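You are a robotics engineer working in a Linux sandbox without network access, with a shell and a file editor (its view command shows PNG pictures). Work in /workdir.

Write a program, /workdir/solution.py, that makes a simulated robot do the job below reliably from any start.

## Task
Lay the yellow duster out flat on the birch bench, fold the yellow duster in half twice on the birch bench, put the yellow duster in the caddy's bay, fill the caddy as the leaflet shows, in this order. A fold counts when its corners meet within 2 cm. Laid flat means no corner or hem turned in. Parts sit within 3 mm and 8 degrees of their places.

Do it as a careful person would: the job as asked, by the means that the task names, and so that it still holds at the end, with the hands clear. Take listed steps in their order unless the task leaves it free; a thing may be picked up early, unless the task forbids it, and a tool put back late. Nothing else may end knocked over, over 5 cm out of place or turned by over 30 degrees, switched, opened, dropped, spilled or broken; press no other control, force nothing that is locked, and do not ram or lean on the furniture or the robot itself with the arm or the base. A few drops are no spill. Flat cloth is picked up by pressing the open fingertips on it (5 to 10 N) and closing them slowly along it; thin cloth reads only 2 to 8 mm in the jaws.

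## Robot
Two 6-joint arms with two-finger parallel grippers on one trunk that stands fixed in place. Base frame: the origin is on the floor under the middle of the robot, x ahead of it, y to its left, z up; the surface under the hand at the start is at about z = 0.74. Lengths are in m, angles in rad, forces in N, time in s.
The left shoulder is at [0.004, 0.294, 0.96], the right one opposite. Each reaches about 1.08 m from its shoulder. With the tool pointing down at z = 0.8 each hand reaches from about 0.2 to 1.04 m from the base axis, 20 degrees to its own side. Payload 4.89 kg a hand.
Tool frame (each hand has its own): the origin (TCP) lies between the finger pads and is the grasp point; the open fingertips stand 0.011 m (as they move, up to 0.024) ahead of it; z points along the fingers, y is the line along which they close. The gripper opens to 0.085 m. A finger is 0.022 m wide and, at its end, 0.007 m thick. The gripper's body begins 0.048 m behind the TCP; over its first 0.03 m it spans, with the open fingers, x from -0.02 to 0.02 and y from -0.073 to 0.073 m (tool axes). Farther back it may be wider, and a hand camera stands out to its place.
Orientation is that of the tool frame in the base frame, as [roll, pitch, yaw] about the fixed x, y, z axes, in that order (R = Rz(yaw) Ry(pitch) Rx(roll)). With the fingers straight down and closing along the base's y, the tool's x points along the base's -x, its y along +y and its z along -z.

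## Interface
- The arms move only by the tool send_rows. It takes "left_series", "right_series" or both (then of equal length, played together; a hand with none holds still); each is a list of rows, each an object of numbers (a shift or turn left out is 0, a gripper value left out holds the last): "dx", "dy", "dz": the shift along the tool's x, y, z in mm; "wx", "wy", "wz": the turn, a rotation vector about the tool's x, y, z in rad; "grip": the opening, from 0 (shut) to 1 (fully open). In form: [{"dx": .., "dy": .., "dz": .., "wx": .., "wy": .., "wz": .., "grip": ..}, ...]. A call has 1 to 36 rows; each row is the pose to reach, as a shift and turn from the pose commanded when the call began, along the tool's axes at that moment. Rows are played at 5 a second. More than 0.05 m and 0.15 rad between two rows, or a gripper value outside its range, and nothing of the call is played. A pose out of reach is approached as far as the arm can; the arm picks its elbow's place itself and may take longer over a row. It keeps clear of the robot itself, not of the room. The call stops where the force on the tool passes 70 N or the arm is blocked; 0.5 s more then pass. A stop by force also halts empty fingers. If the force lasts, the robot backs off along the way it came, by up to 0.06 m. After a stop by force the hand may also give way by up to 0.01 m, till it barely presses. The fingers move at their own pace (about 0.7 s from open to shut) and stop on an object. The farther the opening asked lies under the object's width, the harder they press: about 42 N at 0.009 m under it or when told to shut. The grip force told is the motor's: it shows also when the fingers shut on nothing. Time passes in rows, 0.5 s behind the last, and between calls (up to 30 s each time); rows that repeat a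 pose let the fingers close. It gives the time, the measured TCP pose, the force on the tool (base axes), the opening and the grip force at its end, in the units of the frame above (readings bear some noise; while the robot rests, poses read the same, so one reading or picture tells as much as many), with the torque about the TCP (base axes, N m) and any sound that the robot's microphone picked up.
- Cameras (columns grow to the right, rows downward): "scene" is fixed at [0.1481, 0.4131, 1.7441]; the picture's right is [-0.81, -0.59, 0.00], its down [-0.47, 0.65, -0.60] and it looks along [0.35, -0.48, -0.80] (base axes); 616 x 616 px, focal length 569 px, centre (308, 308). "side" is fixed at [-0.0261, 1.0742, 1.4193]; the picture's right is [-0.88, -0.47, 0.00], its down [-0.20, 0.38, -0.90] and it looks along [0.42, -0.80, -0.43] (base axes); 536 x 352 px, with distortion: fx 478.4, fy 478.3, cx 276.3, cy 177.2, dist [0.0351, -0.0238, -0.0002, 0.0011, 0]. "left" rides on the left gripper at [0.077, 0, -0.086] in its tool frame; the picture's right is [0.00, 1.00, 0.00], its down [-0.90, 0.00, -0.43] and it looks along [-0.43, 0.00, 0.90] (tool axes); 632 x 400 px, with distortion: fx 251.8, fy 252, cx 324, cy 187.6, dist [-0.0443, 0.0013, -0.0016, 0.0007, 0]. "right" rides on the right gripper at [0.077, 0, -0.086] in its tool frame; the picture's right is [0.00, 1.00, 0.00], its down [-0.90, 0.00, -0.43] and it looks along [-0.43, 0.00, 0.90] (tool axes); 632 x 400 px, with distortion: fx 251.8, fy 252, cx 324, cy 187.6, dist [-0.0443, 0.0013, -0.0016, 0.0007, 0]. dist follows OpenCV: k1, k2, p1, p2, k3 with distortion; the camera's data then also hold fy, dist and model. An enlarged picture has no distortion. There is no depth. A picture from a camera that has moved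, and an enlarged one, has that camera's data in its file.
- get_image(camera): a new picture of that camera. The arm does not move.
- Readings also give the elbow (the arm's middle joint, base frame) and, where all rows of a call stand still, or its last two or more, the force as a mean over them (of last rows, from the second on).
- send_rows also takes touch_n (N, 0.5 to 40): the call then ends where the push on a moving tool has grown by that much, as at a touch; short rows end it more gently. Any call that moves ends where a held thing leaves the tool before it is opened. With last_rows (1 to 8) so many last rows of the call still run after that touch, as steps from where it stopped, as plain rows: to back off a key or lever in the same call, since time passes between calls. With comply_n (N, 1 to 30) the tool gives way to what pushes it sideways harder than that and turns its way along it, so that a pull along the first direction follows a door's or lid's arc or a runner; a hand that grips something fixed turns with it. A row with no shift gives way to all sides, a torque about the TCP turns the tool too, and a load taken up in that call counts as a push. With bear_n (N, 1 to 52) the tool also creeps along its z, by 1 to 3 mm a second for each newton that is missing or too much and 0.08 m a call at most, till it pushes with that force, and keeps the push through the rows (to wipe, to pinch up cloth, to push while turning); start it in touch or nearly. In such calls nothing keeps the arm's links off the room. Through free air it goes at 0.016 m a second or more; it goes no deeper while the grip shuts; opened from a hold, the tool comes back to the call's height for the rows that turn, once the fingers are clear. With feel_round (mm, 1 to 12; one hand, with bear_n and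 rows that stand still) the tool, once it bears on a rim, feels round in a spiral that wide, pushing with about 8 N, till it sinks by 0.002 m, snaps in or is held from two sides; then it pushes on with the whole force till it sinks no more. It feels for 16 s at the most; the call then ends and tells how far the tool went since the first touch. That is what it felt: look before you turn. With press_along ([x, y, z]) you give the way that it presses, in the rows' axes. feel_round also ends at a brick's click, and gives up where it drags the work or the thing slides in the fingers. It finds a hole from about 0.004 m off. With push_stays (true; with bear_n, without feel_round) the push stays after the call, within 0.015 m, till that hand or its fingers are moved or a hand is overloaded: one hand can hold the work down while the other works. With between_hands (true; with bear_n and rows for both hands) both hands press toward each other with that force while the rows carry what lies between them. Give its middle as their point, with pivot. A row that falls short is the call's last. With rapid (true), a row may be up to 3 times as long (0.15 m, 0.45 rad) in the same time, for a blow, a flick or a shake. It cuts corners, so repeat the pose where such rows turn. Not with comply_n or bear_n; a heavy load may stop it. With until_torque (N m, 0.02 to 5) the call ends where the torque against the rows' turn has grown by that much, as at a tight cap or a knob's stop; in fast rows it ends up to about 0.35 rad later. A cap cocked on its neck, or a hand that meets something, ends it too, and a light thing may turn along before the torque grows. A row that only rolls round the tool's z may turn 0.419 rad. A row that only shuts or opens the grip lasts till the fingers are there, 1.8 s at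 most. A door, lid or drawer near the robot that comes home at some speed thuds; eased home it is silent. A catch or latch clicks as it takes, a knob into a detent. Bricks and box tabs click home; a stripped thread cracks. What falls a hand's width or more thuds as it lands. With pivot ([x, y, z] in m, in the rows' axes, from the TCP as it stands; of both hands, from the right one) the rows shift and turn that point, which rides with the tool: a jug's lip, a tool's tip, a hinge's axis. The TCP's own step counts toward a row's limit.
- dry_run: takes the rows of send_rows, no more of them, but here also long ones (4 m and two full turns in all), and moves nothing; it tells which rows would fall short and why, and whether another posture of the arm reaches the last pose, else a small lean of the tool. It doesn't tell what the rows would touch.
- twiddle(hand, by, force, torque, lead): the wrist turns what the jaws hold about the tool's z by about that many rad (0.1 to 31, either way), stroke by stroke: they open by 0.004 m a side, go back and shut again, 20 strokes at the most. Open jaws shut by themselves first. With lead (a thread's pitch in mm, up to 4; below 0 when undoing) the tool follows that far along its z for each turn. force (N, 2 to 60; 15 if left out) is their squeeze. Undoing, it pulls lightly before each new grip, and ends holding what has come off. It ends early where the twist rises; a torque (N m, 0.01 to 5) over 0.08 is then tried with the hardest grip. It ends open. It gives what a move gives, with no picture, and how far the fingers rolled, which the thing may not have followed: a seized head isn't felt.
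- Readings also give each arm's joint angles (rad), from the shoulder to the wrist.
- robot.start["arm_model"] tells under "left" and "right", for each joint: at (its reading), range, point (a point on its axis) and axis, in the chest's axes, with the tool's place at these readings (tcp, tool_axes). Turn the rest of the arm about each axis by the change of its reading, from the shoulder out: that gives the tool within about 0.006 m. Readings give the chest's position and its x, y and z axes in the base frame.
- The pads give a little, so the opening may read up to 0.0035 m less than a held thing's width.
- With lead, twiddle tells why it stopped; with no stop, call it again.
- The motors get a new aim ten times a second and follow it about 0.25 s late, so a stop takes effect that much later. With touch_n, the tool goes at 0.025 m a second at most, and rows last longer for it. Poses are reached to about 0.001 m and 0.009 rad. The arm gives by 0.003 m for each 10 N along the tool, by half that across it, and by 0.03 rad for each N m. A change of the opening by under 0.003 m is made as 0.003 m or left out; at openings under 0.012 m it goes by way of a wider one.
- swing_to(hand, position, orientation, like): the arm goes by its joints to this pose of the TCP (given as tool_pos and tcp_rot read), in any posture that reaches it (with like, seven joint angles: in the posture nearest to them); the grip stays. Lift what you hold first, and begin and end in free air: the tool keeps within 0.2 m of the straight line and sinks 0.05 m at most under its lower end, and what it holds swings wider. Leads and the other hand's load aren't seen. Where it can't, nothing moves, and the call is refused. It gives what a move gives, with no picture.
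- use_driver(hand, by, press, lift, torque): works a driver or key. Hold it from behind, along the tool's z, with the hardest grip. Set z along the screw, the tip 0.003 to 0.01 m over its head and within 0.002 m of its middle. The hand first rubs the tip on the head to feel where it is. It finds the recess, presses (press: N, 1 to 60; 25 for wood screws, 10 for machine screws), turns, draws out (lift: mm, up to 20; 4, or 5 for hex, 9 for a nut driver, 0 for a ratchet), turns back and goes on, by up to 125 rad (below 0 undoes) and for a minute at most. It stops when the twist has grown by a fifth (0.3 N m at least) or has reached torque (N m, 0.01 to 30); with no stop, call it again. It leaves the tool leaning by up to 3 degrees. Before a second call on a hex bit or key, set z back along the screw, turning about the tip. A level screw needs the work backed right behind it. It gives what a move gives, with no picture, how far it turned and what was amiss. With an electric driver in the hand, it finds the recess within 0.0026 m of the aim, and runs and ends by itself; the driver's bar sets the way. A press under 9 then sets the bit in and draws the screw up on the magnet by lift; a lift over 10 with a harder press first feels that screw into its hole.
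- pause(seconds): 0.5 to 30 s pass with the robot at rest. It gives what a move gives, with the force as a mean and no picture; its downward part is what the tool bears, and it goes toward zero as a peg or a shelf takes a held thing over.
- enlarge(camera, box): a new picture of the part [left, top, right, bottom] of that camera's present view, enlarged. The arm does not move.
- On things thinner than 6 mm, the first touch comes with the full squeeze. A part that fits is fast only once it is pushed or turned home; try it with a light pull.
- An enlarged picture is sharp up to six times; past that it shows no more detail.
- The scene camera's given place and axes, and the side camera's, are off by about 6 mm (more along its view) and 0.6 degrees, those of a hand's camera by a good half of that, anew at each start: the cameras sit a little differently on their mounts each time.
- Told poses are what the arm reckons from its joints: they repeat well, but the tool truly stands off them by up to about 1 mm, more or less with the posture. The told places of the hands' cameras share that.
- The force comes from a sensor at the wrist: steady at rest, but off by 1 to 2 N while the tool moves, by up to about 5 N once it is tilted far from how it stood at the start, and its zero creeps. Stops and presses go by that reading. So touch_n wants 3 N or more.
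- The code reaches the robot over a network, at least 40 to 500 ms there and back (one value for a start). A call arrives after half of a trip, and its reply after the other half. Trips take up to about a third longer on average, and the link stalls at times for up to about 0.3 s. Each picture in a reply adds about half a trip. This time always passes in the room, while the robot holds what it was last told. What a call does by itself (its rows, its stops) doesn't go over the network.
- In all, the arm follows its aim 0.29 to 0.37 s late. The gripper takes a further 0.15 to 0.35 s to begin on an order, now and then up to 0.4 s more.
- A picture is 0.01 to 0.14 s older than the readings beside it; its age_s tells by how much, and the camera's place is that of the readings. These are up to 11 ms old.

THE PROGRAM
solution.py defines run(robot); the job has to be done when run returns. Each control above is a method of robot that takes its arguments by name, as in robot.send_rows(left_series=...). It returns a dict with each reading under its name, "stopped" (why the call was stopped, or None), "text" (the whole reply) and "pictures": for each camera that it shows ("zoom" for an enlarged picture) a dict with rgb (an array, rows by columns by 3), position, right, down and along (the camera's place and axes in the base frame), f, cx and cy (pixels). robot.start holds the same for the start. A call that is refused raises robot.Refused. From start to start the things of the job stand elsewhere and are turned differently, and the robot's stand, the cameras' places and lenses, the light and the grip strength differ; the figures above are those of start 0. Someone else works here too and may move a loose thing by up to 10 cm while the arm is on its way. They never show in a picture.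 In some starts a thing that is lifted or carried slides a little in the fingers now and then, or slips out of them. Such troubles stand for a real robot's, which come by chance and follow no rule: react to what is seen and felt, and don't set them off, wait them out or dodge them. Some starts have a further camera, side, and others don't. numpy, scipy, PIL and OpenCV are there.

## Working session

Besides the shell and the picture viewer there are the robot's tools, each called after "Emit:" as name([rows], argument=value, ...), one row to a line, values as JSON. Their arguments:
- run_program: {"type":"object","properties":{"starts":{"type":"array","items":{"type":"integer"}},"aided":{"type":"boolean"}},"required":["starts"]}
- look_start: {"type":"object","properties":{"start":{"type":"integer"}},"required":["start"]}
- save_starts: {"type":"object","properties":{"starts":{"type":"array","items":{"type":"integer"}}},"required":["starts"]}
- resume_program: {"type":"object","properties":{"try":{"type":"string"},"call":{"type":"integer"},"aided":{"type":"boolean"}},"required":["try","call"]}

Start 0 reads:
time_s: 0.0
left_tool_pos: [0.5584, 0.0498, 1.0828]
left_tcp_rot: [-3.142, 0.0, -3.14]
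left_contact_force: [0.0, 0.0, 0.0]
left_wrist_torque: [0.0, 0.0, 0.0]
left_grip_width: 0.0851
left_gripper_force: 0.0
left_joint angles: [0.421, 0.278, 0.0, 1.405, 1.684, 1.571, 0.422]
left_elbow: [0.1632, 0.3661, 1.369]
right_tool_pos: [0.4334, -0.355, 0.9888]
right_tcp_rot: [-3.142, 0.0, 3.141]
right_contact_force: [0.0, 0.0, 0.0]
right_wrist_torque: [0.0, 0.0, 0.0]
right_grip_width: 0.0851
right_gripper_force: 0.0
right_joint angles: [-0.19, -0.267, 0.0, 2.201, 1.934, 1.571, -0.19]
right_elbow: [-0.049, -0.3921, 1.3698]
chest position: [-0.0002, 0.0, 0.9601]
chest axes: [[1.0, 0.0004, 0.0], [-0.0004, 1.0, 0.0], [0.0, 0.0, 1.0]]
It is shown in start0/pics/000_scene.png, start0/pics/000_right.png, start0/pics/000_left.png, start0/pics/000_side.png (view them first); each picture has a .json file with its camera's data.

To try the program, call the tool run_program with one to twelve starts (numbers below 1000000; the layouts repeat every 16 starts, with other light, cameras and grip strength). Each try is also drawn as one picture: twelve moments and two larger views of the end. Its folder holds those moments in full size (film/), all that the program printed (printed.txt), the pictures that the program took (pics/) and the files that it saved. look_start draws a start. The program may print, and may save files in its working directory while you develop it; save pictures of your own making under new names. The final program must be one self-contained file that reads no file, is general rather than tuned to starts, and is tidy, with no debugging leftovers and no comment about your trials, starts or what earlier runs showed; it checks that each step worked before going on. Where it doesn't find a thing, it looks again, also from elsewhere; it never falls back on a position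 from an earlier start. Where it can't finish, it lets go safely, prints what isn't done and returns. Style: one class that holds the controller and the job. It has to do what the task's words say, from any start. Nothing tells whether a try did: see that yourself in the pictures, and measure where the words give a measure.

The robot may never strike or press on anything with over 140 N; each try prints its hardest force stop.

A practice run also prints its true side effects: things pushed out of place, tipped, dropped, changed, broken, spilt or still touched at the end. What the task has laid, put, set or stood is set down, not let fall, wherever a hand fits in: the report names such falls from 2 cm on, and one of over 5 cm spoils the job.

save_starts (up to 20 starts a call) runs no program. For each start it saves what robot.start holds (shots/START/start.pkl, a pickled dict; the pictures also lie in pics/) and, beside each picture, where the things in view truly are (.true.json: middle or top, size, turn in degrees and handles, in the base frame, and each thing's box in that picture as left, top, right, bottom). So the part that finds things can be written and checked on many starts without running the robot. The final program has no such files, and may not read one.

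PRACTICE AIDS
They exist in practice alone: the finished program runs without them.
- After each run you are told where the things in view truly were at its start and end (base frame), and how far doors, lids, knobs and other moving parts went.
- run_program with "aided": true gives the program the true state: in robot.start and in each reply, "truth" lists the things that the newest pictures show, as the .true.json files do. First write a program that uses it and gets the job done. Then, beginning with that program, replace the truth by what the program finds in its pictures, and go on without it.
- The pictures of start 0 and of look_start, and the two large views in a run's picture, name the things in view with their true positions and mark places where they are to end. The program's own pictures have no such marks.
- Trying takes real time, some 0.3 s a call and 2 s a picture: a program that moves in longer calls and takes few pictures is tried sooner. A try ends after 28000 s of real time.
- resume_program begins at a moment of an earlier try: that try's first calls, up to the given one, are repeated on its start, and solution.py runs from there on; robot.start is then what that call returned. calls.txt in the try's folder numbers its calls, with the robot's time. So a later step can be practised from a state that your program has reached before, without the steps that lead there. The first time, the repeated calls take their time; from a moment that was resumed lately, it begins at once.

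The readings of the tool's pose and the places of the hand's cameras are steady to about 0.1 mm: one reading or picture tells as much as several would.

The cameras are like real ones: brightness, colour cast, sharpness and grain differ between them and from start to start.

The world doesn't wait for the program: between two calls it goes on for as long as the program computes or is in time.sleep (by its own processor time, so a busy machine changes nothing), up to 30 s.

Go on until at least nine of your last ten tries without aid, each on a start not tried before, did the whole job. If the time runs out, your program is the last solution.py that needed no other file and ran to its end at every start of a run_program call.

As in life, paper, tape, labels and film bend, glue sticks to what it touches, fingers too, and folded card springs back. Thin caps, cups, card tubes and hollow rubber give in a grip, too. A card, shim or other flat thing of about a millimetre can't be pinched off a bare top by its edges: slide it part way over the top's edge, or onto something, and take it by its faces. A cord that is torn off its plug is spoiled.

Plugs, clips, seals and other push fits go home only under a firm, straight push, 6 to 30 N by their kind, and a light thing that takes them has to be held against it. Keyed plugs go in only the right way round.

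```bash
cd /workdir; ls -laR . | head -60; nproc; free -g; python3 -c "import sys,cv2,numpy,scipy,PIL;print(sys.version,cv2.__version__,numpy.__version__,scipy.__version__,PIL.__version__)"
```

```text
.:
total 16
drwxr-xr-x  4 agent agent 4096 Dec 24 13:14 .
drwxr-xr-x 22 root  root  4096 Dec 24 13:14 ..
drwxr-xr-x  2 agent agent 4096 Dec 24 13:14 pics
drwxr-xr-x  3 agent agent 4096 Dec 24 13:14 start0

./pics:
total 8
drwxr-xr-x 2 agent agent 4096 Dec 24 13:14 .
drwxr-xr-x 4 agent agent 4096 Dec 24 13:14 ..

./start0:
total 12
drwxr-xr-x 3 agent agent 4096 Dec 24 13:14 .
drwxr-xr-x 4 agent agent 4096 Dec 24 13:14 ..
drwxr-xr-x 2 agent agent 4096 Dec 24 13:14 pics

./start0/pics:
total 1600
drwxr-xr-x 2 agent agent   4096 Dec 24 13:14 .
drwxr-xr-x 3 agent agent   4096 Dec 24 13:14 ..
-rw-r--r-- 1 agent agent    272 Jan  1  1970 000_left.json
-rw-r--r-- 1 agent agent 396472 Jan  1  1970 000_left.png
-rw-r--r-- 1 agent agent    275 Jan  1  1970 000_right.json
-rw-r--r-- 1 agent agent 374762 Jan  1  1970 000_right.png
-rw-r--r-- 1 agent agent    199 Jan  1  1970 000_scene.json
-rw-r--r-- 1 agent agent 539068 Jan  1  1970 000_scene.png
-rw-r--r-- 1 agent agent    277 Jan  1  1970 000_side.json
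-rw-r--r-- 1 agent agent 295652 Jan  1  1970 000_side.png
2
               total        used        free      shared  buff/cache   available
Mem:               3           0           3           0           0           3
Swap:              0           0           0
3.13.15 (main, Aug  5 2026, 12:25:43) [GCC 15.3.0] 4.12.0 2.3.5 1.16.1 12.3.0
```

View /workdir/start0/pics/000_scene.png

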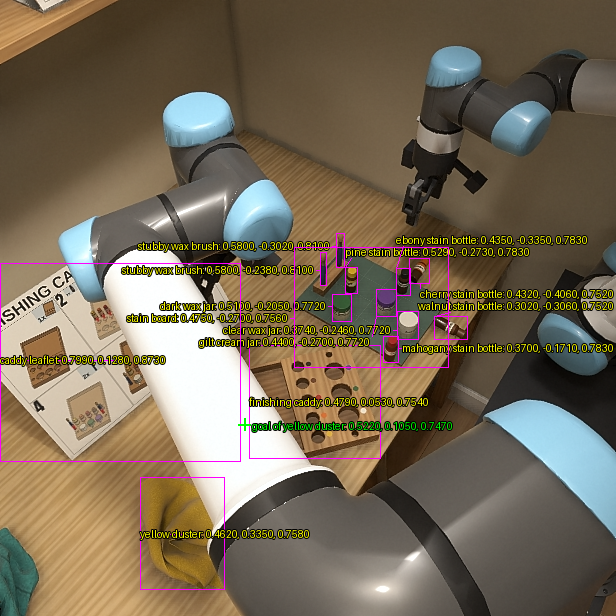

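View /workdir/start0/pics/000_right.png

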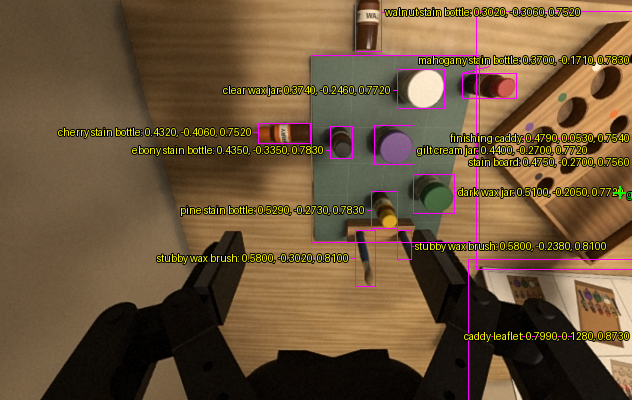

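View /workdir/start0/pics/000_left.png

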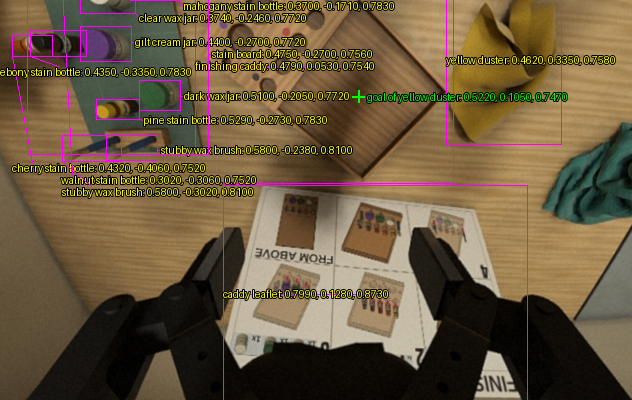

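View /workdir/start0/pics/000_side.png

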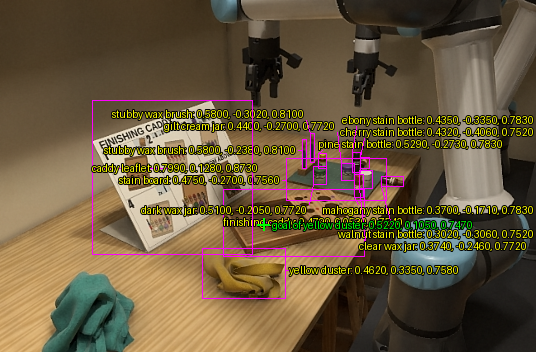

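Emit:
save_starts(starts=[0,1,2,3,4,5,6,7,8,9,10,11,12,13,14,15])

```text
shots/0: start.pkl, pics/000_scene.true.json, pics/000_right.true.json, pics/000_left.true.json, pics/000_side.true.json
shots/1: start.pkl, pics/000_scene.true.json, pics/000_right.true.json, pics/000_left.true.json, pics/000_side.true.json
shots/2: start.pkl, pics/000_scene.true.json, pics/000_right.true.json, pics/000_left.true.json, pics/000_side.true.json
shots/3: start.pkl, pics/000_scene.true.json, pics/000_right.true.json, pics/000_left.true.json, pics/000_side.true.json
shots/4: start.pkl, pics/000_scene.true.json, pics/000_right.true.json, pics/000_left.true.json, pics/000_side.true.json
shots/5: start.pkl, pics/000_scene.true.json, pics/000_right.true.json, pics/000_left.true.json, pics/000_side.true.json
shots/6: start.pkl, pics/000_scene.true.json, pics/000_right.true.json, pics/000_left.true.json, pics/000_side.true.json
shots/7: start.pkl, pics/000_scene.true.json, pics/000_right.true.json, pics/000_left.true.json, pics/000_side.true.json
shots/8: start.pkl, pics/000_scene.true.json, pics/000_right.true.json, pics/000_left.true.json, pics/000_side.true.json
shots/9: start.pkl, pics/000_scene.true.json, pics/000_right.true.json, pics/000_left.true.json, pics/000_side.true.json
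shots/10: start.pkl, pics/000_scene.true.json, pics/000_right.true.json, pics/000_left.true.json, pics/000_side.true.json
shots/11: start.pkl, pics/000_scene.true.json, pics/000_right.true.json, pics/000_left.true.json, pics/000_side.true.json
shots/12: start.pkl, pics/000_scene.true.json, pics/000_right.true.json, pics/000_left.true.json, pics/000_side.true.json
shots/13: start.pkl, pics/000_scene.true.json, pics/000_right.true.json, pics/000_left.true.json, pics/000_side.true.json
shots/14: start.pkl, pics/000_scene.true.json, pics/000_right.true.json, pics/000_left.true.json, pics/000_side.true.json
shots/15: start.pkl, pics/000_scene.true.json, pics/000_right.true.json, pics/000_left.true.json, pics/000_side.true.json
```

```bash
cd /workdir; cat start0/pics/*.json; echo; ls -R shots | head -40
```

```text
{"position": [0.4829, 0.0496, 1.1687], "right": [-0.0006, 1.0, 0.0006], "down": [0.9018, 0.0002, 0.432], "along": [0.432, 0.0008, -0.9018], "f": 251.8, "cx": 324.0, "cy": 187.6, "fy": 252.0, "dist": [-0.0443, 0.0013, -0.0016, 0.0007, 0], "model": "radial", "age_s": 0.043}{"position": [0.3571, -0.3555, 1.0747], "right": [-0.0005, 1.0, 0.0008], "down": [0.9019, 0.0001, 0.4318], "along": [0.4318, 0.0009, -0.9019], "f": 251.8, "cx": 324.0, "cy": 187.6, "fy": 252.0, "dist": [-0.0443, 0.0013, -0.0016, 0.0007, 0], "model": "radial", "age_s": 0.041}{"position": [0.1481, 0.4131, 1.7441], "right": [-0.8085, -0.5885, 0.0], "down": [-0.4719, 0.6483, -0.5975], "along": [0.3517, -0.4831, -0.8018], "f": 569.3, "cx": 308.0, "cy": 308.0, "age_s": 0.078}{"position": [-0.0261, 1.0742, 1.4193], "right": [-0.8849, -0.4658, 0.0], "down": [-0.201, 0.382, -0.9021], "along": [0.4201, -0.7982, -0.4316], "f": 478.4, "cx": 276.3, "cy": 177.2, "fy": 478.3, "dist": [0.0351, -0.0238, -0.0002,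 0.0011, 0], "model": "radial", "age_s": 0.042}
shots:
0
1
10
11
12
13
14
15
2
3
4
5
6
7
8
9

shots/0:
pics
start.pkl

shots/0/pics:
000_left.json
000_left.png
000_left.true.json
000_right.json
000_right.png
000_right.true.json
000_scene.json
000_scene.png
000_scene.true.json
000_side.json
000_side.png
000_side.true.json

shots/1:
pics
start.pkl
```

```bash
cd /workdir; cat shots/0/pics/000_scene.true.json; echo; python3 -c "
import pickle
s=pickle.load(open('shots/0/start.pkl','rb'))
for k,v in s.items():
    if k=='pictures':
        for c,p in v.items(): print(c,{a:(b.shape if a=='rgb' else b) for a,b in p.items()})
    else: print(k,':',v)
"
```

```text
{"time_s": 0.0, "things": [{"name": "yellow duster", "centre": [0.462, 0.335, 0.758], "corners": [[0.361, 0.349, 0.751], [0.391, 0.268, 0.77], [0.582, 0.291, 0.766], [0.567, 0.338, 0.741]], "top_z": 0.791, "own_corners": [[0.462, 0.3, 0.741], [0.361, 0.349, 0.751], [0.391, 0.268, 0.77], [0.593, 0.308, 0.741]], "lies_open": 0.29, "box": [140, 477, 224, 589]}, {"name": "birch bench", "top": [0.685, 0.07, 0.74], "size": [1.31, 0.81], "yaw": 90.0}, {"name": "caddy's bay", "top": [0.522, 0.105, 0.747], "size": [0.186, 0.182], "yaw": -40.0}, {"name": "finishing caddy", "centre": [0.479, 0.053, 0.754], "size": [0.2, 0.33, 0.029], "yaw": -40.0, "tilt": 0, "foot_top_z": [0.74, 0.769], "box": [249, 345, 380, 458]}, {"name": "pine stain bottle", "centre": [0.529, -0.273, 0.783], "size": [0.024, 0.024, 0.066], "yaw": -105.0, "tilt": 0, "foot_top_z": [0.75, 0.816], "box": [345, 267, 357, 293]}, {"name": "cherry stain bottle", "centre": [0.432, -0.406, 0.752], "size": [0.024, 0.024, 0.066], "yaw": 2.0, "tilt": 90, "foot_top_z": [0.736, 0.768], "box": [409, 258, 429, 283]}, {"name": "mahogany stain bottle", "centre": [0.37, -0.171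, 0.783], "size": [0.024, 0.024, 0.066], "yaw": -170.0, "tilt": 0, "foot_top_z": [0.75, 0.816], "box": [383, 336, 398, 362]}, {"name": "walnut stain bottle", "centre": [0.302, -0.306, 0.752], "size": [0.024, 0.024, 0.066], "yaw": -90.0, "tilt": 90, "foot_top_z": [0.735, 0.768], "box": [434, 316, 467, 339]}, {"name": "ebony stain bottle", "centre": [0.435, -0.335, 0.783], "size": [0.024, 0.024, 0.066], "yaw": 110.0, "tilt": 0, "foot_top_z": [0.75, 0.816], "box": [396, 268, 410, 295]}, {"name": "clear wax jar", "centre": [0.374, -0.246, 0.772], "size": [0.039, 0.039, 0.045], "yaw": -3.0, "tilt": 0, "foot_top_z": [0.75, 0.795], "box": [397, 311, 418, 339]}, {"name": "dark wax jar", "centre": [0.51, -0.205, 0.772], "size": [0.039, 0.039, 0.045], "yaw": -90.0, "tilt": 0, "foot_top_z": [0.75, 0.795], "box": [332, 294, 351, 321]}, {"name": "gilt cream jar", "centre": [0.44, -0.27, 0.772], "size": [0.039, 0.039, 0.045], "yaw": -90.0, "tilt": 0, "foot_top_z": [0.75, 0.795], "box": [376, 289, 396, 316]}, {"name": "stubby wax brush", "centre": [0.58, -0.238, 0.81], "size": [0.012, 0.012, 0.121], "yaw": -90.0, "tilt": 0, "foot_top_z": [0.75, 0.871], "box": [320, 252, 326, 285]}, {"name": "stubby wax brush", "centre": [0.58, -0.302, 0.81], "size": [0.012, 0.012, 0.121], "yaw": -90.0, "tilt": 0, "foot_top_z": [0.75, 0.871], "box": [336, 233, 344, 267]}, {"name": "stain board", "centre": [0.475, -0.27, 0.756], "size": [0.2, 0.27, 0.032], "yaw": -90.0, "tilt": 0, "foot_top_z": [0.74, 0.772], "box": [294, 247, 448, 367]}, {"name": "caddy leaflet", "centre": [0.799, 0.128, 0.873], "size": [0.42, 0.193, 0.265], "yaw": -97.0, "tilt": 0, "foot_top_z": [0.74, 1.005], "box": [0, 263, 240, 461]}]}
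stopped : None
text : time_s: 0.0
left_tool_pos: [0.5584, 0.0498, 1.0828]
left_tcp_rot: [-3.142, 0.0, -3.14]
left_contact_force: [0.0, 0.0, 0.0]
left_wrist_torque: [0.0, 0.0, 0.0]
left_grip_width: 0.0851
left_gripper_force: 0.0
left_joint angles: [0.421, 0.278, 0.0, 1.405, 1.684, 1.571, 0.422]
left_elbow: [0.1632, 0.3661, 1.369]
right_tool_pos: [0.4334, -0.355, 0.9888]
right_tcp_rot: [-3.142, 0.0, 3.141]
right_contact_force: [0.0, 0.0, 0.0]
right_wrist_torque: [0.0, 0.0, 0.0]
right_grip_width: 0.0851
right_gripper_force: 0.0
right_joint angles: [-0.19, -0.267, 0.0, 2.201, 1.934, 1.571, -0.19]
right_elbow: [-0.049, -0.3921, 1.3698]
chest position: [-0.0002, 0.0, 0.9601]
chest axes: [[1.0, 0.0004, 0.0], [-0.0004, 1.0, 0.0], [0.0, 0.0, 1.0]]
time_s : 0.0
left_tool_pos : [0.5584, 0.0498, 1.0828]
left_tcp_rot : [-3.142, 0.0, -3.14]
left_contact_force : [0.0, 0.0, 0.0]
left_wrist_torque : [0.0, 0.0, 0.0]
left_grip_width : 0.0851
left_gripper_force : 0.0
left_joint angles : [0.421, 0.278, 0.0, 1.405, 1.684, 1.571, 0.422]
left_elbow : [0.1632, 0.3661, 1.369]
right_tool_pos : [0.4334, -0.355, 0.9888]
right_tcp_rot : [-3.142, 0.0, 3.141]
right_contact_force : [0.0, 0.0, 0.0]
right_wrist_torque : [0.0, 0.0, 0.0]
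right_grip_width : 0.0851
right_gripper_force : 0.0
right_joint angles : [-0.19, -0.267, 0.0, 2.201, 1.934, 1.571, -0.19]
right_elbow : [-0.049, -0.3921, 1.3698]
chest position : [-0.0002, 0.0, 0.9601]
chest axes : [[1.0, 0.0004, 0.0], [-0.0004, 1.0, 0.0], [0.0, 0.0, 1.0]]
scene {'position': array([0.1481, 0.4131, 1.7441]), 'right': array([-0.8085, -0.5885,  0.    ]), 'down': array([-0.4719,  0.6483, -0.5975]), 'along': array([ 0.3517, -0.4831, -0.8018]), 'f': 569.3, 'cx': 308.0, 'cy': 308.0, 'age_s': 0.078, 'rgb': (616, 616, 3)}
right {'position': array([ 0.3571, -0.3555,  1.0747]), 'right': array([-5.e-04,  1.e+00,  8.e-04]), 'down': array([9.019e-01, 1.000e-04, 4.318e-01]), 'along': array([ 4.318e-01,  9.000e-04, -9.019e-01]), 'f': 251.8, 'cx': 324.0, 'cy': 187.6, 'fy': 252.0, 'dist': array([-0.0443,  0.0013, -0.0016,  0.0007,  0.    ]), 'model': 'radial', 'age_s': 0.041, 'rgb': (400, 632, 3)}
left {'position': array([0.4829, 0.0496, 1.1687]), 'right': array([-6.e-04,  1.e+00,  6.e-04]), 'down': array([9.018e-01, 2.000e-04, 4.320e-01]), 'along': array([ 4.320e-01,  8.000e-04, -9.018e-01]), 'f': 251.8, 'cx': 324.0, 'cy': 187.6, 'fy': 252.0, 'dist': array([-0.0443,  0.0013, -0.0016,  0.0007,  0.    ]), 'model': 'radial', 'age_s': 0.043, 'rgb': (400, 632, 3)}
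side {'position': array([-0.0261,  1.0742,  1.4193]), 'right': array([-0.8849, -0.4658,  0.    ]), 'down': array([-0.201 ,  0.382 , -0.9021]), 'along': array([ 0.4201, -0.7982, -0.4316]), 'f': 478.4, 'cx': 276.3, 'cy': 177.2, 'fy': 478.3, 'dist': array([ 0.0351, -0.0238, -0.0002,  0.0011,  0.    ]), 'model': 'radial', 'age_s': 0.042, 'rgb': (352, 536, 3)}
arm_model : {'left': {'at': [0.42115, 0.27803, 0.0, 1.40516, 1.68337, 1.5708, 0.42202], 'range': [[-2.96706, 2.96706], [-1.65806, 1.95477], [0.0, 0.0], [0.03491, 2.86234], [-1.15192, 4.76475], [-2.96706, 2.96706], [-3.05433, 3.05433]], 'point': [[0.06, 0.42, 0.0], [0.0036, 0.2941, 0.0], [0.0036, 0.2941, 0.0], [0.1636, 0.3659, 0.4087], [0.5191, 0.2067, 0.3647], [0.4672, 0.0908, 0.3647], [0.5585, 0.0499, 0.2647]], 'axis': [[0.0, 0.0, -1.0], [0.4088, 0.9126, 0.0], [0.0, 0.0, 0.0], [0.4088, 0.9126, 0.0], [-0.4088, -0.9126, 0.0], [0.9126, -0.4088, 0.0002], [-0.0002, 0.0001, 1.0]], 'slides': [False, False, False, False, False, False, False], 'tcp': [0.5585, 0.0499, 0.1227], 'tool_axes': [[-1.0, -0.0009, -0.0002], [-0.0009, 1.0, -0.0001], [0.0002, -0.0001, -1.0]]}, 'right': {'at': [-0.18972, -0.26721, 0.0, 2.20051, 1.93313, 1.57097, -0.19007], 'range': [[-2.96706, 2.96706], [-1.65806, 1.95477], [0.0, 0.0], [0.03491, 2.86234], [-1.15192, 4.76475], [-2.96706, 2.96706], [-3.05433, 3.05433]], 'point': [[0.06, -0.42, 0.0], [0.086, -0.2845, 0.0], [0.086, -0.2845, 0.0], [-0.0489, -0.392, 0.4099], [0.3111, -0.4611, 0.2709], [0.335, -0.3364, 0.2709], [0.4332, -0.3552, 0.1709]], 'axis': [[0.0, 0.0, 1.0], [0.1885, 0.9821, 0.0], [0.0, 0.0, 0.0], [0.1885, 0.9821, 0.0], [-0.1885, -0.9821, 0.0], [-0.9821, 0.1885, 0.0001], [-0.0001, -0.0001, -1.0]], 'slides': [False, False, False, False, False, False, False], 'tcp': [0.4332, -0.3552, 0.0289],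 'tool_axes': [[-1.0, -0.0005, 0.0001], [-0.0005, 1.0, -0.0001], [-0.0001, -0.0001, -1.0]]}}
```

```bash
cd /workdir; mkdir -p v; cat > mont.py <<'E'
import sys,cv2,numpy as np
def mont(files,cols,out,scale=1.0,labels=None):
    ims=[cv2.imread(f) if isinstance(f,str) else f for f in files]
    ims=[cv2.resize(i,None,fx=scale,fy=scale,interpolation=cv2.INTER_AREA if scale<1 else cv2.INTER_CUBIC) for i in ims]
    h=max(i.shape[0] for i in ims);w=max(i.shape[1] for i in ims)
    rows=(len(ims)+cols-1)//cols
    M=np.zeros((rows*h,cols*w,3),np.uint8)
    for k,i in enumerate(ims):
        r,c=divmod(k,cols);M[r*h:r*h+i.shape[0],c*w:c*w+i.shape[1]]=i
        l=labels[k] if labels else (files[k][-28:] if isinstance(files[k],str) else str(k))
        cv2.putText(M,l,(c*w+3,r*h+14),0,0.45,(0,0,0),3);cv2.putText(M,l,(c*w+3,r*h+14),0,0.45,(0,255,255),1)
    cv2.imwrite(out,M)
if __name__=='__main__':
    mont(sys.argv[4:],int(sys.argv[2]),sys.argv[1],float(sys.argv[3]))
E
python3 mont.py v/a.png 3 1 shots/{0,1,2,3,4,5}/pics/000_scene.png; python3 mont.py v/b.png 3 1 shots/{6,7,8,9,10,11}/pics/000_scene.png;python3 mont.py v/c.png 2 1 shots/{12,13,14,15}/pics/000_scene.png
```

```text
(no output)
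```

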